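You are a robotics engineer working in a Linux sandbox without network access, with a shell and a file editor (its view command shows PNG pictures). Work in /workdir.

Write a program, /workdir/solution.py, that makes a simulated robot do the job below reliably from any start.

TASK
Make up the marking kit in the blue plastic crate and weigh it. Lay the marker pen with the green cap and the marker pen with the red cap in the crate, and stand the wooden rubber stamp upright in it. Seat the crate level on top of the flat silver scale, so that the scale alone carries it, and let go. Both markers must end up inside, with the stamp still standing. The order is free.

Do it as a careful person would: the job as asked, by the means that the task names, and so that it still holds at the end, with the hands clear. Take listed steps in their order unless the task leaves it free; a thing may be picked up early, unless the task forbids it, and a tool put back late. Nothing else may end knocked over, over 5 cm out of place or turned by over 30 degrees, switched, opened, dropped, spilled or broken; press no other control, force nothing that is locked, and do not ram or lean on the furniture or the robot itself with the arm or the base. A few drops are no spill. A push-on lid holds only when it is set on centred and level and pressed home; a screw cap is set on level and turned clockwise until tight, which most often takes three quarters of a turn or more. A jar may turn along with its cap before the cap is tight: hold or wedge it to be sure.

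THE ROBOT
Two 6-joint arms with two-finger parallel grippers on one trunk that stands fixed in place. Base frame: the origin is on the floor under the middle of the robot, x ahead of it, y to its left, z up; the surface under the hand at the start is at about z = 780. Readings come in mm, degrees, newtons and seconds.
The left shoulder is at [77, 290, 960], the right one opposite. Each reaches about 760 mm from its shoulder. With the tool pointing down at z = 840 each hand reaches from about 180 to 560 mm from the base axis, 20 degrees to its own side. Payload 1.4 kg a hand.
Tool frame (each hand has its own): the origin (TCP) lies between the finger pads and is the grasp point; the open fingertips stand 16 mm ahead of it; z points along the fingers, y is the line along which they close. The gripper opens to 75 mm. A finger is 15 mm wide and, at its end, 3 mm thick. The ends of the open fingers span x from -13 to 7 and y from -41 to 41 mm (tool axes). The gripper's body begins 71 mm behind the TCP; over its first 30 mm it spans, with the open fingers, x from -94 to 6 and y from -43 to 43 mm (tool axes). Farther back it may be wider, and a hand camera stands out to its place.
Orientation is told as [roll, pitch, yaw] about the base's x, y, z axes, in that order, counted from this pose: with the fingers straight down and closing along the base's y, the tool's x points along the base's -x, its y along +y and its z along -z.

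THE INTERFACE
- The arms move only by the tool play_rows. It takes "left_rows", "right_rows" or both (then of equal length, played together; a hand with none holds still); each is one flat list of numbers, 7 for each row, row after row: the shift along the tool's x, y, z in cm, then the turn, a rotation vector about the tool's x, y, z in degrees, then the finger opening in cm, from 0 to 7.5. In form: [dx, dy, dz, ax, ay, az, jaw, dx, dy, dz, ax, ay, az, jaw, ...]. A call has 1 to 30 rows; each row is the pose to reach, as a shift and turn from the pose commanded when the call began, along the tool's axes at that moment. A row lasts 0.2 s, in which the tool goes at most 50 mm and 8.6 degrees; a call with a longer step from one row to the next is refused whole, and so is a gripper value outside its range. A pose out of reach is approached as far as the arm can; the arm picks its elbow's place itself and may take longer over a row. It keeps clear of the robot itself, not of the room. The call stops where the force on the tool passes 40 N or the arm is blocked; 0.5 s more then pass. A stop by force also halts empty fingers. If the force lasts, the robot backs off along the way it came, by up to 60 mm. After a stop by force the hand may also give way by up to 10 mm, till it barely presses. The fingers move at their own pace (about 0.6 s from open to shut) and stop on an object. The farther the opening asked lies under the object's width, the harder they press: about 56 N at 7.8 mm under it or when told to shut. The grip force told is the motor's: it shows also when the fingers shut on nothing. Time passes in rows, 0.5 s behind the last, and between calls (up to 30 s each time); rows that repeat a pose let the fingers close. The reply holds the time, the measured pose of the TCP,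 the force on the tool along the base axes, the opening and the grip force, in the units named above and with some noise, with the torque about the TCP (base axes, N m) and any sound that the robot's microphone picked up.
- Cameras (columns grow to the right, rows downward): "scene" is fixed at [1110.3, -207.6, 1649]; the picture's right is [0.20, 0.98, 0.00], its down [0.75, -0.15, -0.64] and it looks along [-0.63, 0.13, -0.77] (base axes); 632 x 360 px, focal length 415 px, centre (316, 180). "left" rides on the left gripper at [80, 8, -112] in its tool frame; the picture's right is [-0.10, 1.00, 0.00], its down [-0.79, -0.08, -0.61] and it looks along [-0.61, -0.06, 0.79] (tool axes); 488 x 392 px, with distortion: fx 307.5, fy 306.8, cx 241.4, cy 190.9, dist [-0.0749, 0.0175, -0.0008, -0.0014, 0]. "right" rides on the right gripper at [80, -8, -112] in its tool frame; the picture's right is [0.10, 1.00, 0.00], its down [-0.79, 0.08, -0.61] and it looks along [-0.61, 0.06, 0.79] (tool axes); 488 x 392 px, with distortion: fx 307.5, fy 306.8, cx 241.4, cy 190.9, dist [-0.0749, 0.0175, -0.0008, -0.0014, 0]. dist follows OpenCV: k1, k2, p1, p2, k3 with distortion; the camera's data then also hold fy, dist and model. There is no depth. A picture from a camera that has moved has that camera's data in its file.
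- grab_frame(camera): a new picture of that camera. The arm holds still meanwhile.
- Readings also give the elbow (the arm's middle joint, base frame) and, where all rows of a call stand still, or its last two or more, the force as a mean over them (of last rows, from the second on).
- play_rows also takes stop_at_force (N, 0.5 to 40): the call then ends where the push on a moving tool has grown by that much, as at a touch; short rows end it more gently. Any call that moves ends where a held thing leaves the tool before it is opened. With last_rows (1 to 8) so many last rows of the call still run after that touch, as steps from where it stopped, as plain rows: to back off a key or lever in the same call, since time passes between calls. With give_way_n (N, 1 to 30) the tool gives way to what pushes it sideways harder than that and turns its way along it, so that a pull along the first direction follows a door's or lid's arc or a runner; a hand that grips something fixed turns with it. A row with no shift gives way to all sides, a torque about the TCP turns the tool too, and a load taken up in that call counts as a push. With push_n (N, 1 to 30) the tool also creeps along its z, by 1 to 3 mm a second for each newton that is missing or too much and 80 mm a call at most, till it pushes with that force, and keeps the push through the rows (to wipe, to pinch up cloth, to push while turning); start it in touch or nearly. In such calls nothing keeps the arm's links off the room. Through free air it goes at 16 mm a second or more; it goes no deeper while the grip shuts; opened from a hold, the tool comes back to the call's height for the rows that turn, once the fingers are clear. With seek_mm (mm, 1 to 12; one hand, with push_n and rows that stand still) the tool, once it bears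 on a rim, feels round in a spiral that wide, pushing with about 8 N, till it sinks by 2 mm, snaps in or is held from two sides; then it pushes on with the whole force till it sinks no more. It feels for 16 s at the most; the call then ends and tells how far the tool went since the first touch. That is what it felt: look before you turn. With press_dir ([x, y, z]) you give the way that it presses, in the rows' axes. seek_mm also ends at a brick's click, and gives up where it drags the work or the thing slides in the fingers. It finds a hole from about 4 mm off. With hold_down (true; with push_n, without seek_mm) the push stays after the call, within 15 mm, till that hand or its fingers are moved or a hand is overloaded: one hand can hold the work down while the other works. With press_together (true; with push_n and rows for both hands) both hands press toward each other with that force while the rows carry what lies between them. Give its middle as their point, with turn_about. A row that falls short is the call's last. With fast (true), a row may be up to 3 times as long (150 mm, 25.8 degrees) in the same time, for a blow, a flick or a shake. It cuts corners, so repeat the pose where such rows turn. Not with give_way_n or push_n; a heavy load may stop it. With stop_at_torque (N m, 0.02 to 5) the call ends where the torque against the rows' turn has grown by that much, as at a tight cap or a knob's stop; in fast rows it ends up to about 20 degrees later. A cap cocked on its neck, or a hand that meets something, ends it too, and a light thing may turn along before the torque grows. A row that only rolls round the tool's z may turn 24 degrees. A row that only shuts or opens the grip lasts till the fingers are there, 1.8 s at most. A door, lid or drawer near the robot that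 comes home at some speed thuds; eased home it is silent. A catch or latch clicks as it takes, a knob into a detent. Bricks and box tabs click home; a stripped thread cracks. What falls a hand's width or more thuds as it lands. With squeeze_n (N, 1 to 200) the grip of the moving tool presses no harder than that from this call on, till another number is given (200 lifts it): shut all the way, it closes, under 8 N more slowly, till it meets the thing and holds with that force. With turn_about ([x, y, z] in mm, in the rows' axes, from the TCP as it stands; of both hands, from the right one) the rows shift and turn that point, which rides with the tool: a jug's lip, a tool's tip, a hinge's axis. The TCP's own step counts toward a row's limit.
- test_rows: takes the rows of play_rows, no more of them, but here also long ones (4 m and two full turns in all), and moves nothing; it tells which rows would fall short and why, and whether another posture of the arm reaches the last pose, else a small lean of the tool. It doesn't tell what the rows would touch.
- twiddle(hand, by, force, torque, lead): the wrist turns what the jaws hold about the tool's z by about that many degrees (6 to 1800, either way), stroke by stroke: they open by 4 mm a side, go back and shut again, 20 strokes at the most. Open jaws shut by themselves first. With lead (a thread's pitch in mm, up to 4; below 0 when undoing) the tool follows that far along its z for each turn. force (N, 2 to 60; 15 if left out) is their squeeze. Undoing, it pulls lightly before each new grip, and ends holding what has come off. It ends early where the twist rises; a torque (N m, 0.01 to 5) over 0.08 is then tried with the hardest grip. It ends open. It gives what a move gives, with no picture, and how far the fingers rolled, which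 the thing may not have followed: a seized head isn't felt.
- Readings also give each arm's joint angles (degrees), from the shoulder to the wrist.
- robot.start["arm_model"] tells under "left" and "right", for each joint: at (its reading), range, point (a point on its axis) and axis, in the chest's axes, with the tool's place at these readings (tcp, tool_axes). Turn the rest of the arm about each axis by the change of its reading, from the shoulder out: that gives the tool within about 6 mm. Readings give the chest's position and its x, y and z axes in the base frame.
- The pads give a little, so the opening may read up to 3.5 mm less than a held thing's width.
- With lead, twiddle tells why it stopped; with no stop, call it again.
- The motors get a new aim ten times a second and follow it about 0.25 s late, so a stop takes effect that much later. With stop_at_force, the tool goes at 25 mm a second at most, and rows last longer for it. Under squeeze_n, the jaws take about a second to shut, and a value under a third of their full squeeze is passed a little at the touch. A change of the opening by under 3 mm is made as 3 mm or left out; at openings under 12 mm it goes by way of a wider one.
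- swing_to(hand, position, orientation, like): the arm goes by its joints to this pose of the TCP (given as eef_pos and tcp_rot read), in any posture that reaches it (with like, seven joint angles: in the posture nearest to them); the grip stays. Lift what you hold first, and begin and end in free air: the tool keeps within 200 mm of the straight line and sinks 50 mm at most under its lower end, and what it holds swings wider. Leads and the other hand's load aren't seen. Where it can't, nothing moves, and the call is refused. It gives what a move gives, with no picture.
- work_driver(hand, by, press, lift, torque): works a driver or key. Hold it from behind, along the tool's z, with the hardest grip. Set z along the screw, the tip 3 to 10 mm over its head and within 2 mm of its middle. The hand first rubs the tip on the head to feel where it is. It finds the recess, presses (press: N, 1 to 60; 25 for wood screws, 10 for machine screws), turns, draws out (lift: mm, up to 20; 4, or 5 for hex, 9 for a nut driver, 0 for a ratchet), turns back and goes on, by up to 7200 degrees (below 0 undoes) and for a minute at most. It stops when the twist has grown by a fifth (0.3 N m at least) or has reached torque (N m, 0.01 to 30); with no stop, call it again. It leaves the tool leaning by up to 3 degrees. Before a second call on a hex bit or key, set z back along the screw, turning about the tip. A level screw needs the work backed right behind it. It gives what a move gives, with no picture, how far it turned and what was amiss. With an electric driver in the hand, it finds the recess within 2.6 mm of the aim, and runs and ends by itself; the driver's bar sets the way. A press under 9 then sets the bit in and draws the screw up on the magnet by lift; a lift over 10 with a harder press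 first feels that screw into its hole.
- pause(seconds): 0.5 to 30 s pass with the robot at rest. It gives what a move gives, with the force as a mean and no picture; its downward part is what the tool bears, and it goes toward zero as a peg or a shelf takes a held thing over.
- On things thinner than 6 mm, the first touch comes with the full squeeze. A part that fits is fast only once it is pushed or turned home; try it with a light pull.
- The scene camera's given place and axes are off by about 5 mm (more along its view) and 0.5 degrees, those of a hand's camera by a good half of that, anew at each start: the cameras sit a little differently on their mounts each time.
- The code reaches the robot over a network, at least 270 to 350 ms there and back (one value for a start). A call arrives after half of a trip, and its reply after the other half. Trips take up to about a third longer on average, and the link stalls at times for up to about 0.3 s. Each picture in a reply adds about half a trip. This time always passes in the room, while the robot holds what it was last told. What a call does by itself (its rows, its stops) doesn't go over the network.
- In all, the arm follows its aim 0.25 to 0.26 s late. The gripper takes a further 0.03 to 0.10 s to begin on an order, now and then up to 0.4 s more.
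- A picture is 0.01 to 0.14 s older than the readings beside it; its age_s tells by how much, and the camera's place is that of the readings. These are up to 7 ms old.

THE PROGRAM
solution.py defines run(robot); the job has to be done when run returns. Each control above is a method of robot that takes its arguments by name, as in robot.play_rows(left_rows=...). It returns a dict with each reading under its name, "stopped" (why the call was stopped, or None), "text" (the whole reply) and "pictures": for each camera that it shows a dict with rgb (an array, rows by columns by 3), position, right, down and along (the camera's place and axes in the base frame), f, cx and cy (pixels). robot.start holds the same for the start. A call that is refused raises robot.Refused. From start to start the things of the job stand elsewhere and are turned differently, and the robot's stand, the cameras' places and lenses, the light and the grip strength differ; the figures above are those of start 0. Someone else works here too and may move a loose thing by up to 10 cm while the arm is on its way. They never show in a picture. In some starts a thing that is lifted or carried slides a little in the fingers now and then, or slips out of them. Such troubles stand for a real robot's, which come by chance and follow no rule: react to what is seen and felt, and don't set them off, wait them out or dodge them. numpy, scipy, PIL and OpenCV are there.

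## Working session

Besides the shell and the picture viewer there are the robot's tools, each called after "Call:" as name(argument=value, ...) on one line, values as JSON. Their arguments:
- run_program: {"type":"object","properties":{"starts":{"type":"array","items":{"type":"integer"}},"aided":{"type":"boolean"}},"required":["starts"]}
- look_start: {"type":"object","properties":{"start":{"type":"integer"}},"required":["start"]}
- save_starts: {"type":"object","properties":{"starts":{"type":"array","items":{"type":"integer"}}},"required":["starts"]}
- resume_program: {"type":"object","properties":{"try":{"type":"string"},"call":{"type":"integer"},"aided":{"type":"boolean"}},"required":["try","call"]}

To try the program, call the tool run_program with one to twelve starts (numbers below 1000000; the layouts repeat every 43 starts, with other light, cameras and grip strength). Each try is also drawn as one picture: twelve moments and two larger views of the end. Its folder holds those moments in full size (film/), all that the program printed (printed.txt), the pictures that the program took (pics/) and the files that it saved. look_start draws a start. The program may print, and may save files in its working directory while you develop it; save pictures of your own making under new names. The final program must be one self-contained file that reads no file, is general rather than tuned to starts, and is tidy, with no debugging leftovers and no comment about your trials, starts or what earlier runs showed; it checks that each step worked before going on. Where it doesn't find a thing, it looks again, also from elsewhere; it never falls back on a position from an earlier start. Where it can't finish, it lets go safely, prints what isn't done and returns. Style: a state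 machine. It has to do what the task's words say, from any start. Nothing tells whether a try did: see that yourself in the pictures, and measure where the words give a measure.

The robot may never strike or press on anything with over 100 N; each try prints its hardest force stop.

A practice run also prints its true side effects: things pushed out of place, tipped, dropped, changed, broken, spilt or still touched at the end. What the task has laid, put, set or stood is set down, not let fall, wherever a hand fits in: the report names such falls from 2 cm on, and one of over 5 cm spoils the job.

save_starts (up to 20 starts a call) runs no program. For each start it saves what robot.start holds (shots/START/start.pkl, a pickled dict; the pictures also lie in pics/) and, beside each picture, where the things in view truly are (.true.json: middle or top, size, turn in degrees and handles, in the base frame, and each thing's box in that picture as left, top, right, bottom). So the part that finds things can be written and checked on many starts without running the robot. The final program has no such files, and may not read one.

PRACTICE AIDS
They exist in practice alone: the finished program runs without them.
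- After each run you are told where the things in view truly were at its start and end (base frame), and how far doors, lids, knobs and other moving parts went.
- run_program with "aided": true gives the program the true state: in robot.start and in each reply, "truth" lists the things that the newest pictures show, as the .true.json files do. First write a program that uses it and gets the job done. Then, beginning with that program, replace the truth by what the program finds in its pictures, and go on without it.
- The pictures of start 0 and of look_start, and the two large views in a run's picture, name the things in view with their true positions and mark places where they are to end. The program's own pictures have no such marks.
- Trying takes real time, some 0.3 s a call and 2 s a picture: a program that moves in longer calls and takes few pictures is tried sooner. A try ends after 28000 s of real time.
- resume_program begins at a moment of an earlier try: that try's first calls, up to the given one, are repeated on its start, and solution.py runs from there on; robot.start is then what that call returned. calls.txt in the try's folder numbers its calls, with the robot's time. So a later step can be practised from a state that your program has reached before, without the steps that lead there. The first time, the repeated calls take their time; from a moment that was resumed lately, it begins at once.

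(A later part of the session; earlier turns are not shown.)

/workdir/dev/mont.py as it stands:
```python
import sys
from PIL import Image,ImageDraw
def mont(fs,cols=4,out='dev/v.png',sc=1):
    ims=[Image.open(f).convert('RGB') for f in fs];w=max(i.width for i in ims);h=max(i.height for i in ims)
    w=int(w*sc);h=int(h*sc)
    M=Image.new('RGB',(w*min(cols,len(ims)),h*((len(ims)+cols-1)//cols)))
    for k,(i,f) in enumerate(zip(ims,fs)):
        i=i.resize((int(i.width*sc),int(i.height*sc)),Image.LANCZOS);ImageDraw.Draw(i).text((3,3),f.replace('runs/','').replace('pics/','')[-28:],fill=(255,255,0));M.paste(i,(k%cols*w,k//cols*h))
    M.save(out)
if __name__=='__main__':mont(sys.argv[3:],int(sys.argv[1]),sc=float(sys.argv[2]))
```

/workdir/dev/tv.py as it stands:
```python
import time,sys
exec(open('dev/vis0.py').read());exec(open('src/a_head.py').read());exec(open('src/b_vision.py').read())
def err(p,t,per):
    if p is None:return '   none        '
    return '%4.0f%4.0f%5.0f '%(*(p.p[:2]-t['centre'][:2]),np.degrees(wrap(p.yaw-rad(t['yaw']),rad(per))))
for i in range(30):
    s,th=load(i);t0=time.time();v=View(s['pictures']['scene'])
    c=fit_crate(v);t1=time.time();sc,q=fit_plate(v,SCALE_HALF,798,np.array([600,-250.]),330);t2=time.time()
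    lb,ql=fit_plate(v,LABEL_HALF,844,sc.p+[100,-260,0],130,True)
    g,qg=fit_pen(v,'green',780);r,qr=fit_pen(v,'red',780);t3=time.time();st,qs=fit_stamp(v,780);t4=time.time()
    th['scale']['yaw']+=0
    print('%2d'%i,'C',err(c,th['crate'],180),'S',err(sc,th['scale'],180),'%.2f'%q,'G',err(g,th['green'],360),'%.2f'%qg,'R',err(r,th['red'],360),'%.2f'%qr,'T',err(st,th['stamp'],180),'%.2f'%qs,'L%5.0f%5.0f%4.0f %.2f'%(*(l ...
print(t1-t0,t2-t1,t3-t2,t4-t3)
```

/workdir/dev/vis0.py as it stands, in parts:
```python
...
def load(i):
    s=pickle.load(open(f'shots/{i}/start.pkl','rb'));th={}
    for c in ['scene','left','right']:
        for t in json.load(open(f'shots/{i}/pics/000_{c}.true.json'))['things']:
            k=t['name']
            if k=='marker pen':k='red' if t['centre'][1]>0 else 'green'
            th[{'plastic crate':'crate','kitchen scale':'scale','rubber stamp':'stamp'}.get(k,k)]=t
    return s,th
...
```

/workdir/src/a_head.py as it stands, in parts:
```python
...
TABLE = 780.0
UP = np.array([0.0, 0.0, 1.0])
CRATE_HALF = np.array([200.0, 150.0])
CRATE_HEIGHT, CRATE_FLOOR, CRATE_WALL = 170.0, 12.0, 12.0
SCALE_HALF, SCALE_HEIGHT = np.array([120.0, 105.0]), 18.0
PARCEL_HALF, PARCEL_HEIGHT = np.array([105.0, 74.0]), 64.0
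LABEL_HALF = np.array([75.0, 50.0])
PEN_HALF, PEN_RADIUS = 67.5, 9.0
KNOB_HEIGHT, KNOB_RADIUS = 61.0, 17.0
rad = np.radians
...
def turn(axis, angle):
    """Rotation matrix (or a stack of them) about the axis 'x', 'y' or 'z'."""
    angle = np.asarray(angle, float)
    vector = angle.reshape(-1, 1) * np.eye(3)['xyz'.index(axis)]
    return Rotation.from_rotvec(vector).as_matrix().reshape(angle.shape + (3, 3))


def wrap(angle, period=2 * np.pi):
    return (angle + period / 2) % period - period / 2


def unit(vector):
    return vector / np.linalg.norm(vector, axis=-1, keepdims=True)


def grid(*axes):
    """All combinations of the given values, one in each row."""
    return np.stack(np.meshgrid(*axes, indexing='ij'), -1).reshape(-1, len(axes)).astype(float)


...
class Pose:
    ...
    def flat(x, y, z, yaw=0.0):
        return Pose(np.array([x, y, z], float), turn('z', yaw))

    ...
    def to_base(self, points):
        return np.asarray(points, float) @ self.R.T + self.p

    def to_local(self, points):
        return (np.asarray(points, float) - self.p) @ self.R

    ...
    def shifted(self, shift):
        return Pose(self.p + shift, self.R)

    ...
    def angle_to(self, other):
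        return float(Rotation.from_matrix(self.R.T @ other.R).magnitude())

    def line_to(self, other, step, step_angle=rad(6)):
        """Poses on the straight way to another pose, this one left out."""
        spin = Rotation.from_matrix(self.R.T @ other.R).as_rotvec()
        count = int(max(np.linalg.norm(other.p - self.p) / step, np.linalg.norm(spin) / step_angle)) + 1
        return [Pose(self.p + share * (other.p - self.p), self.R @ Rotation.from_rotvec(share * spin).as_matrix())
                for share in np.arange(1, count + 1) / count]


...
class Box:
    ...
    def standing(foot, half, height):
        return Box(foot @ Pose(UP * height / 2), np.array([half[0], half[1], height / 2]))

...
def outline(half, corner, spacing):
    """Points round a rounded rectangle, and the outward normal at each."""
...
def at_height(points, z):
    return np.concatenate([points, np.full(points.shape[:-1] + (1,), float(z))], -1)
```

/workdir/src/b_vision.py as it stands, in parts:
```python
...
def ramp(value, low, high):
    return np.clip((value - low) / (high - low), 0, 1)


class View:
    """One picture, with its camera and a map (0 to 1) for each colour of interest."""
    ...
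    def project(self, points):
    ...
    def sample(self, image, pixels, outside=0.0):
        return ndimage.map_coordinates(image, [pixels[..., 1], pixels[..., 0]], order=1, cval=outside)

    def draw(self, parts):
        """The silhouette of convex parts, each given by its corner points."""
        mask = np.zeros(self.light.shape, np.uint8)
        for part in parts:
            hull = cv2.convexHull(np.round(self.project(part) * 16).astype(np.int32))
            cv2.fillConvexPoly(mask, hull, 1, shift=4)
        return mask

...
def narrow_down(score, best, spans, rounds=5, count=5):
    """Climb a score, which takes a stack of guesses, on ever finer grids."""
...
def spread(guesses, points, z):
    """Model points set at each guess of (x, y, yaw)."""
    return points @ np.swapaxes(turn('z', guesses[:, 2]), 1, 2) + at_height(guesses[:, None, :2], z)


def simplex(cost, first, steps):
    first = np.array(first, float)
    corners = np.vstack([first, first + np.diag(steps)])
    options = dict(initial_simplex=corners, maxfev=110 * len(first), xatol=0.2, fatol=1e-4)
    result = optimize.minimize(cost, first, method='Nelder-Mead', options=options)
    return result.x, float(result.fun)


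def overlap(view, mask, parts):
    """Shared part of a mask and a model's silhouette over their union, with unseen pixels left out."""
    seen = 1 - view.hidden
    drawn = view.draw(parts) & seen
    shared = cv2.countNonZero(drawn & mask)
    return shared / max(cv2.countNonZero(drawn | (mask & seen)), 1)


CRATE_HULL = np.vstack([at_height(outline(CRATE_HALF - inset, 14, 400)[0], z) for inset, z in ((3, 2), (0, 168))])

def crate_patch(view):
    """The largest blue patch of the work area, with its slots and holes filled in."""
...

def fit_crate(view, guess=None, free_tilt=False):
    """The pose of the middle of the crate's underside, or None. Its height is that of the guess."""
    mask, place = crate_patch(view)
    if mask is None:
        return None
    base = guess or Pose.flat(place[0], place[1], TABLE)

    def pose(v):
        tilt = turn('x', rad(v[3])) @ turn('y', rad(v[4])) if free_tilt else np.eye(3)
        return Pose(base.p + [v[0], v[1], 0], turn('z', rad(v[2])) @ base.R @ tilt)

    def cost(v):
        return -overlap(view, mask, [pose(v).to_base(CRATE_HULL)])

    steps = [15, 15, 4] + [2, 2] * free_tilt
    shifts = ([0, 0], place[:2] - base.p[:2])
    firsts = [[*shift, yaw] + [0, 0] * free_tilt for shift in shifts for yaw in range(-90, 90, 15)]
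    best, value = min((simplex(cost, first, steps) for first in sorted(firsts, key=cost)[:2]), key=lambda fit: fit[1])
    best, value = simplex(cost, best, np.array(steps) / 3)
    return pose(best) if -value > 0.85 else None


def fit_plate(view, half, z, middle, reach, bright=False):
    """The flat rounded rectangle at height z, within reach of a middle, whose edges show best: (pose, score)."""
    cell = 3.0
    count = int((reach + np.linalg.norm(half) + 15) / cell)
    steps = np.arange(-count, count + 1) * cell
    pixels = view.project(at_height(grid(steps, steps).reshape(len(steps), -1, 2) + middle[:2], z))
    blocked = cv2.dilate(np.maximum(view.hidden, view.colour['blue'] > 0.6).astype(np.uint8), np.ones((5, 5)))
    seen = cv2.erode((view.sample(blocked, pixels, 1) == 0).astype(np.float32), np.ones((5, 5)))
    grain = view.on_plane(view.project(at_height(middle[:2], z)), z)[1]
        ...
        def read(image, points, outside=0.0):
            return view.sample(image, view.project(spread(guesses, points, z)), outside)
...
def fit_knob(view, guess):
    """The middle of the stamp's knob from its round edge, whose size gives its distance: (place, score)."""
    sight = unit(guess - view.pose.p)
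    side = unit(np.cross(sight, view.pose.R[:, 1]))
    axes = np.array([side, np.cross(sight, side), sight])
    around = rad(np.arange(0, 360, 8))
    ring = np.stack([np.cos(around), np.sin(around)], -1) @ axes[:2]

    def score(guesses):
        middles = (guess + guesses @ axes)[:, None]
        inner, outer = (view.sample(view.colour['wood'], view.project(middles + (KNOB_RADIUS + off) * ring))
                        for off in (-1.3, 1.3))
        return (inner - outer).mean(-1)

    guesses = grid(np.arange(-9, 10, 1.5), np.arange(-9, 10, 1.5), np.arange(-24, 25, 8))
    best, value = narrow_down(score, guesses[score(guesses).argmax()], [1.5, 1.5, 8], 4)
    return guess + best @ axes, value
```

```bash
cd /workdir
python3 - <<'E'
import re
s=open('/workdir/src/b_vision.py').read()
a=s.index('def fit_crate');b=s.index('def fit_plate')
s=s[:a]+'''def crate_pose(stand, scale=None):
    """The middle of the underside for a stand (x, y, yaw, lean); a lean raises the right side.

    The crate is as low as the table and the scale let it be.
    """
    x, y, yaw, lean = stand
    pose = Pose(np.array([x, y, 0.0]), turn('z', yaw) @ turn('x', -lean))
    height = TABLE + abs(np.sin(lean)) * (CRATE_HALF[1] - 5)
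    if scale is not None:
        below = pose.to_local(scale.to_base(SCALE_TOP) - UP * (TABLE + SCALE_HEIGHT))
        covered = (np.abs(below[:, :2]) < CRATE_HALF - 15).all(-1)
        if covered.any():
            height = max(height, TABLE + SCALE_HEIGHT + below[covered, 2].max())
    return pose.shifted(UP * height)


def fit_crate(view, scale=None, guess=None, may_lean=False):
    """The crate's stand (x, y, yaw, lean) from its silhouette, or None."""
    mask, place = crate_patch(view)
    if mask is None:
        return None

    def stand(v):
        return np.array([v[0], v[1], wrap(rad(v[2]), np.pi), rad(v[3]) if may_lean else 0.0])

    def cost(v):
        return -overlap(view, mask, [crate_pose(stand(v), scale).to_base(CRATE_HULL)])

    steps = np.array([15, 15, 4] + [3] * may_lean)
    firsts = sorted(([*place[:2], yaw] + [0] * may_lean for yaw in range(-90, 90, 15)), key=cost)[:2]
    if guess is not None:
        firsts[1] = [*guess[:2], *np.degrees(guess[2:])][:len(steps)]
    best, _ = min((simplex(cost, first, steps) for first in firsts), key=lambda fit: fit[1])
    best, value = simplex(cost, best, steps / 3)
    return stand(best) if -value > 0.85 else None


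def fit_rim(view, rim):
    """The outer edge of the crate's right rim near a pose on it (x along it, y inward): (pose, score)."""
    line = grid(np.linspace(-50, 90, 29), [0], [0])

    def score(guesses):
        trial = np.stack([np.zeros(len(guesses)), *guesses.T], -1)
        inner, outer = (view.project(rim.to_base(spread(trial, line + [0, off, 0], 0))) for off in (4, -3))
        seen = (view.sample(view.hidden, inner, 1) == 0) & (view.sample(view.hidden, outer, 1) == 0)
        step = view.sample(view.colour['blue'], inner) - view.sample(view.colour['blue'], outer)
        return (step * seen).sum(-1) / (seen.sum(-1) + 4)

    guesses = grid(np.arange(-50, 51, 3), rad(np.arange(-12, 13, 2)))
    (shift, yaw), value = narrow_down(score, guesses[score(guesses).argmax()], [3, rad(2)], 3)
    return rim @ Pose.flat(0, shift, 0, yaw), value


'''+s[b:]
s=s.replace("CRATE_HULL = ","SCALE_TOP = at_height(outline(SCALE_HALF, 16, 8)[0], SCALE_HEIGHT)\nCRATE_HULL = ")
open('/workdir/src/b_vision.py','w').write(s)
s=open('/workdir/src/a_head.py').read()
s=s.replace("np.array([105.0, 74.0]), 64.0","np.array([112.0, 60.0]), 64.0")
s=s.replace('''    vector = angle.reshape(-1, 1) * np.eye(3)['xyz'.index(axis)]
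    return Rotation.from_rotvec(vector).as_matrix().reshape(angle.shape + (3, 3))
''','''    k = 'xyz'.index(axis)
    i, j = (k + 1) % 3, (k + 2) % 3
    matrix = np.zeros(angle.shape + (3, 3))
    matrix[..., k, k] = 1
    matrix[..., i, i] = matrix[..., j, j] = np.cos(angle)
    matrix[..., j, i], matrix[..., i, j] = np.sin(angle), -np.sin(angle)
    return matrix
''')
open('/workdir/src/a_head.py','w').write(s)
E
cat > src/c_motion.py <<'E'

# ---------------------------------------------------------------- the arms

SIDES = {'left': 1, 'right': -1}
FINGERS_DOWN = np.diag([-1.0, 1.0, -1.0])
UPPER_ARM, FOREARM, FOREARM_CRANK = 264.0, float(np.hypot(245, 60)), float(np.arctan2(60, 245))
SHOULDER_OUT, WRIST_LINK, WRIST_TO_TCP = 20.0, 74.0, np.array([44.0, 0.0, 166.3])
LOWEST, HIGHEST = rad([-100, -60, 25, -80, 25, -113]), rad([100, 112, 160, 85, 155, 113])
FINGERTIP, WIDE_OPEN = 16.0, 75.0
NO_LOAD = np.zeros((0, 4))


def shoulder(side):
    return np.array([60.0, 300.0 * SIDES[side], 960.0])


def tool_axes(yaw, roll, pitch):
    """Fingers down, pitched about their closing line, rolled and then turned."""
    return turn('z', yaw) @ turn('x', roll) @ turn('y', pitch) @ FINGERS_DOWN


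def arm_plane(heading):
    """The normal of the plane that the arm works in, and its directions by their angle below the level."""
    out = np.stack([np.cos(heading), np.sin(heading), 0 * heading], -1)
    return np.cross(UP, out), lambda dip: out * np.cos(dip)[..., None] - UP * np.sin(dip)[..., None]


def forward(side, joints):
    """Tool place, tool axes and balls (middles, radii) round the arm for a stack of joint angles."""
    heading, lean, bend, nod, swivel, spin = np.moveaxis(joints, -1, 0)
    normal, direction = arm_plane(heading)
    dip = lean + bend - np.pi / 2
    elbow = shoulder(side) + SHOULDER_OUT * direction(0 * dip) + UPPER_ARM * direction(lean - np.pi / 2)
    wrist = elbow + FOREARM * direction(dip - FOREARM_CRANK)
    link, under = direction(dip + nod), direction(dip + nod + np.pi / 2)
    z = link * np.sin(swivel)[..., None] + normal * np.cos(swivel)[..., None]
    x = under * np.cos(spin)[..., None] + np.cross(z, under) * np.sin(spin)[..., None]
    axes = np.stack([x, np.cross(z, x), z], -1)
    knuckle = wrist + WRIST_LINK * link
    middles = [knuckle - 65 * under + 5 * link, wrist, elbow] + [wrist - back * direction(dip) for back in (60, 120, 180)]
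    return knuckle + axes @ WRIST_TO_TCP, axes, (np.stack(middles, -2), np.array([40.0, 42, 45, 30, 30, 30]))


def inverse(side, place, axes):
    """Joint angles for a stack of tool poses, and the least angle left to a joint's limit (below 0: out of reach)."""
    x, z = axes[..., 0], axes[..., 2]
    knuckle = place - axes @ WRIST_TO_TCP - shoulder(side)
    heading = np.arctan2(knuckle[..., 1], knuckle[..., 0])
    normal, direction = arm_plane(heading)
    out = direction(0 * heading)
    dip = np.arctan2(-z[..., 2], (z * out).sum(-1))
    wrist = knuckle - WRIST_LINK * direction(dip) - SHOULDER_OUT * out
    fold = np.arccos(np.clip(((wrist ** 2).sum(-1) - UPPER_ARM ** 2 - FOREARM ** 2) / (2 * UPPER_ARM * FOREARM), -1, 1))
    lean = (np.arctan2((wrist * out).sum(-1), wrist[..., 2])
            - np.arctan2(FOREARM * np.sin(fold), UPPER_ARM + FOREARM * np.cos(fold)))
    bend = fold + FOREARM_CRANK
    under = direction(dip + np.pi / 2)
    spin = np.arctan2((x * np.cross(z, under)).sum(-1), (x * under).sum(-1))
    swivel = np.arccos(np.clip((z * normal).sum(-1), -1, 1))
    joints = np.stack([heading, lean, bend, dip - lean - bend + np.pi / 2, swivel, spin], -1)
    return joints, np.minimum(joints - LOWEST, HIGHEST - joints).min(-1)


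def hand_balls(side, jaw):
    """Balls (x, y, z, radius) round the hand in its tool frame; the first four are the fingertips."""
    finger = [(-6, 1.5, 12, 4), (2, 1.5, 12, 4), (-4, 3, -8, 9), (-8, 7, -30, 13), (-8, 12, -56, 15),
              (-35, 10, -57, 14), (-60, 10, -64, 12), (-85, 8, -66, 12)]
    balls = [(x, sign * (jaw / 2 + y), z, radius) for x, y, z, radius in finger for sign in (1, -1)]
    balls += [(x, y, -84, 19) for x in (-12, -45, -78) for y in (-28, 0, 28)]
    balls += [(-44, 0, -120, 32), (-44, 0, -160, 34), (20, 0, -118, 10), (50, 0, -115, 10), (82, 8 * SIDES[side], -114, 21)]
    return np.array(balls, float)


def body_balls(side, joints, jaw, load=NO_LOAD):
    """Middles and radii of the balls round the load, the hand and the arm, in that order."""
    place, axes, (middles, radii) = forward(side, joints)
    balls = np.vstack([load, hand_balls(side, jaw)])
    on_tool = place[..., None, :] + balls[:, :3] @ np.swapaxes(axes, -1, -2)
    return np.concatenate([on_tool, middles], -2), np.concatenate([balls[:, 3], radii])


def gaps(middles, radii, boxes):
    """For each ball, its distance from the nearest box."""
    least = np.full(middles.shape[:-1], 200.0)
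    for box in boxes:
        least = np.minimum(least, box.distance(middles.reshape(-1, 3)).reshape(least.shape))
    return least - radii


def plan_way(side, start, goal, boxes, jaw, load=NO_LOAD):
    """Joint angles at the corners of a way that keeps clear of the boxes and the table, or None."""
    shares = np.linspace(0, 1, 11)[1:, None]
    weights = np.array([2.5, 2.5, 2, 1.2, 1, 0.6])

    def clearance(joints):
        middles, radii = body_balls(side, joints, jaw, load)
        return np.minimum(gaps(middles, radii, boxes), middles[..., 2] - radii - TABLE + 10).min(-1)

    def judge(vias):
        ends = np.ones((len(vias), 1, 1))
        corners = np.concatenate([start * ends, vias, goal * ends], 1)
        legs = np.diff(corners, axis=1)
        free = clearance(corners[:, :-1, None] + shares * legs[:, :, None])
        lengths = np.linalg.norm(legs * weights, axis=-1)
        crowding = (np.maximum(45 - free, 0) / 20) ** 3
        return (lengths * (1 + 3 * crowding.mean(-1))).sum(-1) + crowding.max((1, 2)), free.min((1, 2))

    seeds = []
    for first, last in rad(grid([0, 10, 20, 32, 45], [0, 10, 20, 32, 45])):
        a, b = start - first * np.eye(6)[1], goal - last * np.eye(6)[1]
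        seeds.append([a, (a + b) / 2, b])
    vias = np.clip(seeds, LOWEST, HIGHEST)
    wanted = min(35.0, clearance(start) - 2, clearance(goal) - 2)
    random = np.random.default_rng(0)
    for attempt in range(16):
        costs, least = judge(vias)
        order = np.argsort(costs)
        best, free = vias[order[0]], least[order[0]]
        if free >= wanted and (attempt >= 4 or free >= 35):
            break
        noise = random.normal(size=(80, 3, 6)) * (random.random((80, 3, 1)) < 0.6) * 0.3 * 0.88 ** attempt / weights
        vias = np.vstack([best[None], np.clip(vias[order[random.integers(6, size=80)]] + noise, LOWEST, HIGHEST)])
    return np.vstack([start, best, goal]) if free >= min(wanted - 3, 8) else None


class Setback(Exception):
    """A step did not work; the job takes a new look and goes on from there."""


class Arm:
    """One arm, moved along poses given in the base frame."""

    def __init__(self, robot, side):
        self.robot, self.side = robot, side
        self.note(robot.start)
        self.jaw = min(self.width, WIDE_OPEN)
        self.load = NO_LOAD

    def note(self, reply):
        axes = Rotation.from_euler('xyz', reply[f'{self.side}_tcp_rot'], degrees=True).as_matrix() @ FINGERS_DOWN
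        self.pose = Pose(np.array(reply[f'{self.side}_eef_pos'], float), axes)
        self.width = max(float(reply[f'{self.side}_gripper_width']), 0.0)
        self.joints = inverse(self.side, self.pose.p, self.pose.R)[0]

    def play(self, poses, origin=None, **options):
        """Go through poses, counted from the origin (else from the pose that is read). Returns why it stopped, or None."""
        origin = origin or self.pose
        for first in range(0, len(poses), 30):
            rows = []
            for pose in poses[first:first + 30]:
                step = origin.inverse() @ pose
                rows += [*step.p / 10, *Rotation.from_matrix(step.R).as_rotvec(degrees=True), self.jaw / 10]
            reply = self.robot.play_rows(**{f'{self.side}_rows': [float(v) for v in rows]}, **options)
            self.note(reply)
            if reply['stopped']:
                return reply['stopped']
            origin = pose
        return None

    def move(self, goal, step=20.0):
        stopped = self.play(self.pose.line_to(goal, step))
        if stopped:
            raise Setback(f'the {self.side} arm was stopped: {stopped}')

    def home_in(self, goal, tolerance=3.0):
        """Make up for what the soft joints leave undone."""
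        for _ in range(2):
            if np.linalg.norm(goal.p - self.pose.p) > tolerance or self.pose.angle_to(goal) > rad(2):
                self.move(goal)

    def feel(self, goal, force):
        """Go slowly toward a pose until something is touched. Returns whether it was."""
        return bool(self.play(self.pose.line_to(goal, 5.0), stop_at_force=force))

    def set_jaw(self, jaw, origin=None, **options):
        self.jaw = jaw
        return self.play([origin or self.pose] * (4 if jaw == 0 else 2), origin, **options)

    def travel(self, goal, boxes):
        """Go to joint angles by a way that is clear of the boxes."""
        corners = plan_way(self.side, self.joints, goal, boxes, max(self.width, self.jaw), self.load)
        if corners is None:
            raise Setback(f'no free way for the {self.side} arm')
        poses = []
        for a, b in zip(corners, corners[1:]):
            places, axes, _ = forward(self.side, np.linspace(a, b, 41))
            spins = Rotation.from_matrix(np.swapaxes(axes[:-1], 1, 2) @ axes[1:]).magnitude()
            count = int(40 * max(np.linalg.norm(np.diff(places, axis=0), axis=1).max() / 32, spins.max() / rad(7))) + 1
            poses += map(Pose, *forward(self.side, np.linspace(a, b, count + 1)[1:])[:2])
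        stopped = self.play(poses)
        if stopped:
            raise Setback(f'the {self.side} arm was stopped: {stopped}')

    def reach(self, goal, boxes):
        self.travel(inverse(self.side, goal.p, goal.R)[0], boxes)

    def look(self):
        """A picture of the hand's camera, with the hand's own parts marked as unseen."""
        reply = self.robot.grab_frame(camera=self.side)
        self.note(reply)
        view = View(reply['pictures'][self.side])
        finger = np.vstack([grid([-9, 8], [-1.5, 5], [17]), grid([-45, 6], [-1.5, 30], [-60])]) + [0, self.width / 2, 0]
        parts = [finger, finger * [1, -1, 1], grid([-95, 6], [-68, 68], [-59, -110])]
        view.hidden = view.draw([self.pose.to_base(part) for part in parts])
        return view

E
cat > src/d_plan.py <<'E'

# ---------------------------------------------------------------- planning

HOVER = 70.0
PEN_JAW, STAMP_JAW = 50.0, WIDE_OPEN
PEN_IN_TOOL, KNOB_IN_TOOL = np.array([-2.0, 0.0, 7.0]), np.array([-3.0, 0.0, -3.0])
PEN_BALLS = grid(np.linspace(-59, 59, 8), [0], [0], [PEN_RADIUS])
STAMP_BALLS = np.array([[0, 0, KNOB_HEIGHT, KNOB_RADIUS], [-16, 0, 15, 19], [16, 0, 15, 19], [0, 0, 36, 9]])
DRAW_LEAN, SEAT_LEAN = rad(9), rad(5.5)


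@dataclass
class Thing:
    """A part of the kit: a pen (named by its cap's colour) or the stamp."""
    name: str
    pose: Pose = None
    sure: bool = False
    in_crate: Pose = None
    tries: int = 0

    @property
    def is_pen(self):
        return self.name != 'stamp'

    @property
    def title(self):
        return f'the {self.name} marker' if self.is_pen else 'the stamp'

    @property
    def jaw(self):
        return PEN_JAW if self.is_pen else STAMP_JAW

    def balls(self, pose):
        balls = PEN_BALLS if self.is_pen else STAMP_BALLS
        return np.column_stack([pose.to_base(balls[:, :3]), balls[:, 3]])

    def box(self):
        if self.is_pen:
            return Box(self.pose, np.array([PEN_HALF, PEN_RADIUS, PEN_RADIUS]))
        return Box.standing(self.pose, [31, KNOB_RADIUS], KNOB_HEIGHT + KNOB_RADIUS)


@dataclass
class Choice:
    """A tool pose with its cost, and the pose that the thing has with it."""
    cost: float = np.inf
    tool: Pose = None
    thing: Pose = None


def crate_walls(crate):
    (long, wide), half = CRATE_HALF, CRATE_WALL / 2
    return [Box.standing(crate @ Pose(sign * np.array(middle)), size, CRATE_HEIGHT) for sign in (1, -1)
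            for middle, size in (([long - half, 0, 0], [half, wide]), ([0, wide - half, 0], [long, half]))]


def rate(side, places, axes, backs, boxes, ground, jaw, load=NO_LOAD, room=40.0, least=6.0):
    """The cost of tool poses and of the straight ways back from them: near joint limits, boxes or the ground."""
    stops = places + np.multiply.outer([0, 0.5, 1], np.broadcast_to(backs, places.shape))
    joints, slack = inverse(side, stops, np.broadcast_to(axes, stops.shape + (3,)))
    slack = slack.min(0)
    costs = np.full(len(places), np.inf)
    able = slack > 0
    if able.any():
        middles, radii = body_balls(side, joints[:, able], jaw, load)
        free = gaps(middles, radii, boxes)
        ends = len(load) + 6
        height = (middles[0, :, ends:, 2] - radii[ends:]).min(-1) - ground
        tips, body = free[..., :ends].min((0, 2)), free[..., ends:].min((0, 2))
        cost = (4 * ramp(tips, 0.7 * room, 0) ** 2 + 8 * ramp(body, room, 0) ** 2 + 4 * ramp(height, 22, 0) ** 2
                + 1.5 * ramp(slack[able], rad(14), 0) ** 2)
        costs[able] = np.where((tips > 0) & (body > least) & (height > 6), cost, np.inf)
    return costs


def pen_grasps(side, pen, boxes):
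    """The best grasp of a lying pen for each pitch of the fingers along it."""
    along, flip, skew, roll, pitch = grid(
        [-40, -20, 0, 20, 40], [0, np.pi], rad([-24, -12, 0, 12, 24]), rad(np.arange(-28, 29, 7)), rad(np.arange(-45, 31, 7.5))).T
    axes = tool_axes(pen.yaw + flip + skew, roll, pitch)
    places = pen.p + np.outer(along, pen.R[:, 0]) - axes @ PEN_IN_TOOL
    costs = ((along / 32) ** 2 + (skew / rad(14)) ** 2 + (roll / rad(18)) ** 2 + (pitch / rad(35)) ** 2
             + rate(side, places, axes, -HOVER * axes[..., 2], boxes, pen.p[2] - PEN_RADIUS, PEN_JAW))
    grasps = []
    for value in np.unique(pitch):
        i = np.where(pitch == value, costs, np.inf).argmin()
        tool = Pose(places[i], axes[i])
        held = turn('z', pen.yaw + flip[i] + skew[i]) @ turn('x', roll[i]) @ turn('z', flip[i])
        if pitch[i] == value:
            grasps.append(Choice(costs[i], tool, Pose(tool.to_base(PEN_IN_TOOL) - along[i] * held[:, 0], held)))
    return grasps


def stamp_grasps(side, stamp, boxes):
    """The best grasp of the stamp's knob for each slant of the fingers."""
    yaw, roll, pitch = grid(rad(np.arange(0, 360, 10)), rad(np.arange(-24, 25, 8)), rad(np.arange(-50, 31, 10))).T
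    axes = tool_axes(yaw, roll, pitch)
    places = stamp.to_base(UP * KNOB_HEIGHT) - axes @ KNOB_IN_TOOL
    costs = ((roll / rad(20)) ** 2 + (pitch / rad(35)) ** 2 + 0.3 * np.cos(yaw - stamp.yaw) ** 2
             + rate(side, places, axes, -HOVER * axes[..., 2], boxes, stamp.p[2], STAMP_JAW))
    slants = np.arange(len(costs)).reshape(36, -1)
    return [Choice(costs[i], Pose(places[i], axes[i]), stamp) for i in slants[costs[slants].argmin(0), np.arange(slants.shape[1])]]


def plan_set_down(side, thing, hold, spots, spot_costs, boxes):
    """The best way to set down a thing, held at a pose in the tool frame, on one of the spots."""
    rolls = rad([-27, -18, -9, 0, 9, 18, 27]) if thing.is_pen else [0]
    index, yaw, roll = grid(np.arange(len(spots)), rad(np.arange(0, 360, 15)), rolls).T
    index = index.astype(int)
    level = hold.inverse()
    if thing.is_pen:
        upward = -hold.R[2]
        level = Pose(np.zeros(3), turn('x', np.arctan2(upward[1], upward[2]))) @ level
    lying = turn('z', yaw) @ turn('x', roll)
    middles = spots[index] + UP * PEN_RADIUS * thing.is_pen
    places, axes = middles + lying @ level.p, lying @ level.R
    backs = 45 * UP if thing.is_pen else -HOVER * axes[..., 2]
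    costs = (spot_costs[index] + (roll / rad(25)) ** 2 + 0.5 * np.cos(yaw) ** 2
             + rate(side, places, axes, backs, boxes, spots[0, 2], thing.jaw - 8, thing.balls(hold), room=45, least=14))
    i = costs.argmin()
    return Choice(costs[i], Pose(places[i], axes[i]), Pose(middles[i], turn('z', yaw[i])))


def plan_transfer(side, thing, spots, spot_costs, boxes):
    """The best grasp that allows the thing to be set down on one of the spots, with the cost of both."""
    best = Choice()
    grasps = (pen_grasps if thing.is_pen else stamp_grasps)(side, thing.pose, boxes)
    for grasp in sorted(grasps, key=lambda choice: choice.cost):
        if grasp.cost < best.cost:
            cost = grasp.cost + plan_set_down(side, thing, grasp.tool.inverse() @ grasp.thing, spots, spot_costs, boxes).cost
            if cost < best.cost:
                best = Choice(cost, grasp.tool, grasp.thing)
    return best


def plan_rake(side, pen, boxes):
    """A pose of the shut fingers behind a pen that can't be grasped, and the pull that brings it nearer."""
    best, best_pull = Choice(), None
    toward = unit((shoulder(side) - pen.pose.p) * [1, 1, 0])
    normal = pen.pose.R[:, 1] * np.sign(pen.pose.R[:, 1] @ toward)
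    yaw, roll, pitch = grid(rad(np.arange(0, 360, 12)), rad(np.arange(-60, 61, 6)), rad(np.arange(-48, 49, 8))).T
    axes = tool_axes(yaw, roll, pitch)
    for slant, length in grid(rad([-45, -22, 0, 22, 45]), [70, 130]):
        pull = length * turn('z', slant) @ normal
        swept = np.vstack([pen.balls(pen.pose.shifted(share * pull)) for share in (0.3, 0.6, 0.9)])
        if gaps(swept[:, :3], swept[:, 3], boxes).min() < 15 or pull @ toward < 25:
            continue
        places = pen.pose.p - 34 * unit(pull) / np.cos(slant) - 6 * UP - FINGERTIP * axes[..., 2]
        costs = sum(rate(side, places, axes, back, boxes, TABLE, 0.0) for back in (45 * UP, pull))
        costs += (np.arccos(-axes[:, 2, 2]) / rad(22)) ** 2 + (slant / rad(30)) ** 2 - pull @ toward / 50
        i = costs.argmin()
        if costs[i] < best.cost:
            best, best_pull = Choice(costs[i], Pose(places[i], axes[i])), pull
    return best, best_pull


def plan_look(side, point, boxes, walls):
    """A tool pose from which the hand's camera sees a point, past the fingers and the crate's walls."""
    yaw, roll, pitch, distance = grid(
        rad(np.arange(-150, 151, 15)), rad([-30, -15, 0, 15, 30]), rad(np.arange(-50, 21, 10)), [260, 320, 390, 470]).T
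    axes = tool_axes(yaw, roll, pitch)
    sight = axes @ unit(np.array([-0.34, 0, 0.94]))
    places = point - distance[:, None] * sight - axes @ [80, 8 * SIDES[side], -112]
    line = point - np.arange(40, 300, 15)[:, None, None] * sight
    costs = ((np.arccos(-sight[:, 2]) / rad(30)) ** 2 + ((distance - 260) / 150) ** 2 + (roll / rad(40)) ** 2
             + 6 * ramp(gaps(line, 0, walls).min(0), 35, 0) ** 2
             + rate(side, places, axes, np.zeros(3), boxes, TABLE + 60, WIDE_OPEN, room=70, least=30))
    i = costs.argmin()
    return Choice(costs[i], Pose(places[i], axes[i]))


def support_margin(scale, points):
    """How far points lie inside the outline of the scale."""
    return (SCALE_HALF - np.abs(scale.to_local(at_height(points, TABLE))[..., :2])).min(-1)


def parcel_gap(stands, parcels):
    """For a stack of crate stands, the distance of the crate's foot from the nearest parcel."""
    foot = spread(stands, at_height(outline(CRATE_HALF, 14, 20)[0], 0), TABLE + 40)
    return gaps(foot, 0, parcels).min(-1)


def seat_for_crate(scale, parcels, yaw_now):
    """The stand on the scale that is nearest to its middle and leaves room to the parcels."""
    dx, dy, yaw = grid(np.arange(-45, 1, 5), np.arange(0, 61, 5), rad([-6, -3, 0, 3, 6])).T
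    stands = np.stack([scale.p[0] + dx, scale.p[1] + dy, yaw, 0 * yaw], -1)
    far = ramp(scale.p[0], 550, 750)
    costs = (((dx + 25 * far) / 25) ** 2 + ((dy - 10) / 30) ** 2 + (yaw / rad(4)) ** 2 + ((yaw - yaw_now) / rad(12)) ** 2
             + (np.maximum(28 - parcel_gap(stands, parcels), 0) / 7) ** 2
             + (np.maximum(60 - support_margin(scale, stands[:, :2]), 0) / 8) ** 2)
    return stands[costs.argmin()]


def drawn_stand(stand, seat, share):
    """The crate's stand, with its right side raised, at a share of the way to its seat."""
    between = stand + share * (seat - stand)
    between[3] = np.interp(np.linalg.norm(seat[:2] - between[:2]), [0, 70], [SEAT_LEAN, DRAW_LEAN])
    return between


def plan_crate_grip(side, stand, seat, scale, boxes):
    """The tool's pose on the right wall, in the crate's frame, that serves for the whole way to the seat."""
    along, pitch, depth = grid(np.arange(-160, 41, 10), rad(np.arange(-60, -4, 5)), [18, 25, 32]).T
    local_axes = tool_axes(0 * pitch, 0 * pitch, pitch)
    local = np.stack([along, np.full_like(along, CRATE_WALL / 2 - CRATE_HALF[1]), CRATE_HEIGHT - depth], -1)
    balls = hand_balls(side, WIDE_OPEN)
    free = gaps(local[:, None] + balls[:, :3] @ np.swapaxes(local_axes, 1, 2), balls[:, 3], crate_walls(Pose(np.zeros(3))))
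    free = free.min(-1)
    costs = np.where(free > 2, (along / 90) ** 2 + ((depth - 28) / 12) ** 2 + 3 * ramp(free, 18, 0) ** 2, np.inf)
    crate = crate_pose(stand, scale)
    axes = crate.R @ local_axes
    costs += rate(side, crate.to_base(local), axes, -HOVER * unit(axes[..., 2] - UP), boxes, TABLE, WIDE_OPEN)
    for share in (0, 0.5, 1):
        crate = crate_pose(drawn_stand(stand, seat, share), scale)
        costs += rate(side, crate.to_base(local), crate.R @ local_axes, 12 * UP, boxes, TABLE, CRATE_WALL)
    i = costs.argmin()
    return Choice(costs[i], Pose(local[i], local_axes[i]))

E
cat > dev/tp.py <<'E'
import time,sys
exec(open('dev/vis0.py').read())
for f in 'a_head b_vision c_motion d_plan'.split():exec(open(f'src/{f}.py').read())
def tl(c):
    if not np.isfinite(c.cost):return ' --------- '
    return '%4.1f/%2.0f/%4.0f'%(c.cost,np.degrees(np.arccos(-c.tool.R[2,2])),np.degrees(inverse(side,c.tool.p,c.tool.R)[0][5]))
for i in range(29):
    s,th=load(i);t0=time.time()
    P=lambda k,z,o=0:Pose.flat(*th[k]['centre'][:2],z,rad(th[k]['yaw']+o))
    stand=np.array([*th['crate']['centre'][:2],wrap(rad(th['crate']['yaw']),np.pi),0]);crate=crate_pose(stand);scale=P('scale',780,90)
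    T=[Thing('green',P('green',789)),Thing('red',P('red',789)),Thing('stamp',P('stamp',780))]
    fixed=[Box.standing(scale,SCALE_HALF,18),Box(Pose(np.array([60,0,865.])),np.array([110,440,30.]))]
    loc=grid(np.arange(-150,61,20),np.arange(-100,101,20),[12]);spots=crate.to_base(loc);out=''
    for t in T:
        side='right' if t.name=='green' else 'left'
        boxes=fixed+crate_walls(crate)+[u.box() for u in T if u is not t]
        g=plan_transfer(side,t,spots,np.zeros(len(spots)),boxes)
        out+=t.name[0]+' '+tl(g)
        if np.isfinite(g.cost):
            d=plan_set_down(side,t,g.tool.inverse()@g.thing,spots,np.zeros(len(spots)),boxes);t.pose=d.thing;out+=' >'+tl(d)+'(%4.0f%4.0f) '%tuple(crate.to_local(d.thing.p)[:2])
        else:
            gs=(pen_grasps if t.is_pen else stamp_grasps)(side,t.pose,boxes);out+=' G'+tl(min(gs,key=lambda c:c.cost))
            out+=' R'+tl(plan_rake(side,t,boxes)[0]) if t.is_pen else ''
    side='right';seat=seat_for_crate(scale,[],stand[2]);g=plan_crate_grip(side,stand,seat,scale,fixed)
    print('%2d'%i,out,'| C %.1f d=%.0f %.0f'%(g.cost,g.tool.p[0],np.degrees(np.arccos(-g.tool.R[2,2]))),'%.0fs'%(time.time()-t0))
E
python3 dev/tp.py
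```

```text
 0 g  0.3/ 8/  15 > 0.3/12/  98( -70  20) r  5.2/38/  66 > 4.1/38/  30(-110 -60) s  4.5/50/  33 > 2.2/50/ -11(  30   0)  | C 0.7 d=-70 25 7s
 1 g  2.2/14/ -94 > 0.6/ 9/ 104( -70   0) r  5.8/22/ -31 > 2.7/28/-102(  30   0) s  3.1/21/-101 > 2.4/21/ 106( -10  60)  | C 0.7 d=-70 25 9s
 2 g  6.9/45/ -63 > 4.8/46/ -23( -90  40) r  1.6/24/  24 > 0.3/23/ -55(  10  20) s  4.1/30/ -82 > 0.9/30/ -86( -70 -80)  | C 1.4 d=-100 45 5s
 3 g  0.5/ 8/  44 > 0.4/12/  89( -70  20) r  ---------  G ---------  R 6.9/54/ 100s  1.3/21/ -47 > 0.6/21/ -95( -90 -60)  | C 0.9 d=-60 30 4s
 4 g  0.6/15/  92 > 0.5/15/ 103(-110  20) r  2.1/30/  24 > 1.4/30/ -10( -10  40) s  2.8/24/ -75 > 1.3/24/ -93( -30 -20)  | C 0.9 d=-60 30 7s
 5 g  5.5/10/  56 > 3.5/28/ 111( -50  40) r 12.5/45/  25 > 5.2/45/  37(-110 -40) s  ---------  G 0.2/10/   3 | C 1.3 d=-100 45 4s
 6 g  2.2/ 8/  77 > 2.1/19/-106( -30 -20) r  2.4/24/   2 > 0.6/23/ -16(  30  40) s  1.5/21/ -94 > 0.7/21/ -82( -90 -60)  | C 1.3 d=-100 35 7s
 7 g  1.1/31/ -41 > 0.2/30/ -32( -50  40) r  ---------  G ---------  R 3.9/48/ 105s  6.3/38/ -46 > 4.1/38/-112( -90 -80)  | C 1.1 d=-90 30 5s
 8 g  1.5/31/ -40 > 0.4/30/ -10( -70  40) r  8.8/31/   0 > 0.3/15/ -68(  10   0) s  1.3/19/ -49 > 0.6/19/ -54(  50 -60)  | C 0.7 d=-40 30 9s
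 9 g  1.7/ 0/  72 > 1.7/27/  98( -30  20) r  4.2/23/   3 > 0.6/23/  45(-110   0) s  0.8/30/  12 > 0.1/30/ -33(  50  20)  | C 1.2 d=-90 30 6s
10 g  ---------  G 0.0/ 0/  53 R-2.2/ 0/ -77r  ---------  G 1.9/38/ -29 R 8.4/46/ -36s  ---------  G 1.5/40/  -5 | C 1.5 d=-100 55 7s
11 g  2.0/14/  74 > 0.2/ 0/  89( -70  20) r  3.4/17/ -18 > 1.6/31/ -95(  50 -20) s  0.8/21/  57 > 0.2/21/ -33(  10  20)  | C 0.1 d=0 25 7s
12 g  ---------  G 0.0/ 0/ -12 R-1.0/ 0/ -10r  5.1/45/  18 > 2.0/45/  29( -70 -40) s  9.6/38/ -37 > 7.3/38/-101( -90 -80)  | C 1.3 d=-100 45 7s
13 g  7.7/22/ -68 > 0.9/19/ -92( -10 -20) r  3.5/30/ 104 > 0.7/24/  56(-110 -40) s  0.8/30/  44 > 0.1/30/  -7(  50  20)  | C 0.7 d=-50 30 9s
14 g  0.3/ 8/   5 > 0.3/12/  98( -70  20) r  5.6/20/ -70 > 4.8/15/-107(-130   0) s  3.1/31/  62 > 1.3/31/ 110(  10  20)  | C 0.6 d=-60 25 7s
15 g  0.2/ 8/  49 > 0.1/ 8/  92( -70  20) r  2.6/38/  16 > 0.7/38/ -61(  30  60) s  0.7/21/ -53 > 0.2/21/ -93( -90 -60)  | C 0.1 d=-20 25 6s
16 g  0.6/ 0/  14 > 0.6/ 9/ 101( -70   0) r  8.5/38/  -0 > 1.2/38/ -43(  50  40) s  3.9/50/  71 > 1.7/50/   6(  30 -40)  | C 1.3 d=-100 35 6s
17 g  0.4/ 8/  32 > 0.3/12/ 102( -30  20) r  1.4/ 7/   5 > 1.1/ 9/  25(-110   0) s  1.3/21/ -32 > 0.6/21/ 106(  10  60)  | C 0.3 d=-20 25 6s
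18 g  0.2/ 8/ -80 > 0.1/ 8/  87( -50  20) r  1.1/23/  37 > 0.7/24/  41(-110 -40) s  1.1/13/ -46 > 0.8/13/ 108(  10  40)  | C 0.1 d=0 25 9s
19 g  2.5/38/  86 > 1.0/38/ -14( -70  40) r  6.6/36/  22 > 0.4/30/  20(  10 -40) s  1.5/21/-102 > 0.7/21/ 105(  10  40)  | C 1.3 d=-100 35 5s
20 g  9.5/16/ 106 > 3.0/28/ 112( -50  40) r  2.7/26/   2 > 0.8/24/  48(-110 -40) s  0.9/30/  81 > 0.1/30/ -30(  30  20)  | C 1.3 d=-100 35 7s
21 g  1.4/ 8/ -81 > 1.4/19/-100( -30 -20) r  6.7/16/   7 > 0.7/12/ -14(  10  60) s  0.8/21/ -72 > 0.3/21/ -69( -90 -60)  | C 1.3 d=-90 30 7s
22 g  0.2/ 8/  58 > 0.1/ 8/  98( -70  20) r  1.4/16/  -1 > 0.3/12/ -88(  50   0) s  1.5/31/ -57 > 0.5/31/ -73(-110 -60)  | C 0.1 d=0 25 5s
23 g  1.0/ 7/ -94 > 0.8/18/  94( -30  20) r  4.8/30/  12 > 0.6/23/  55( -90 -40) s  1.9/31/-101 > 0.7/31/ 103(  50  60)  | C 0.6 d=-40 30 4s
24 g  0.2/ 8/  74 > 0.1/ 8/  98( -50  20) r  0.8/17/  96 > 0.5/15/ -11(  50  40) s  0.5/21/  79 > 0.0/21/ -30(  50 -40)  | C 0.1 d=0 25 10s
25 g  3.1/14/  81 > 0.2/ 0/  91( -30   0) r  3.3/26/  -3 > 0.7/24/ -30(  50  60) s  0.9/21/ -78 > 0.4/21/ -96( -90 -60)  | C 0.1 d=0 25 8s
26 g  0.8/15/  90 > 0.6/15/ 106( -90  20) r  4.6/30/  -7 > 0.6/24/ -40(  30  20) s  1.6/25/ -97 > 0.6/25/-102( -10 -60)  | C 0.8 d=-50 30 8s
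27 g  0.3/ 0/  80 > 0.3/ 0/  99( -90  -0) r  7.6/33/ -41 > 4.6/39/ -97( -10  20) s  6.1/52/  11 > 3.4/52/ -25(  50  -0)  | C 0.9 d=-60 30 7s
28 g  1.9/17/  -4 > 1.4/23/ 106( -70  20) r  4.9/42/ -37 > 0.8/38/ -46(  30  60) s  2.0/41/ -24 > 0.5/41/  -8(  30 -20)  | C 1.3 d=-100 35 6s
```

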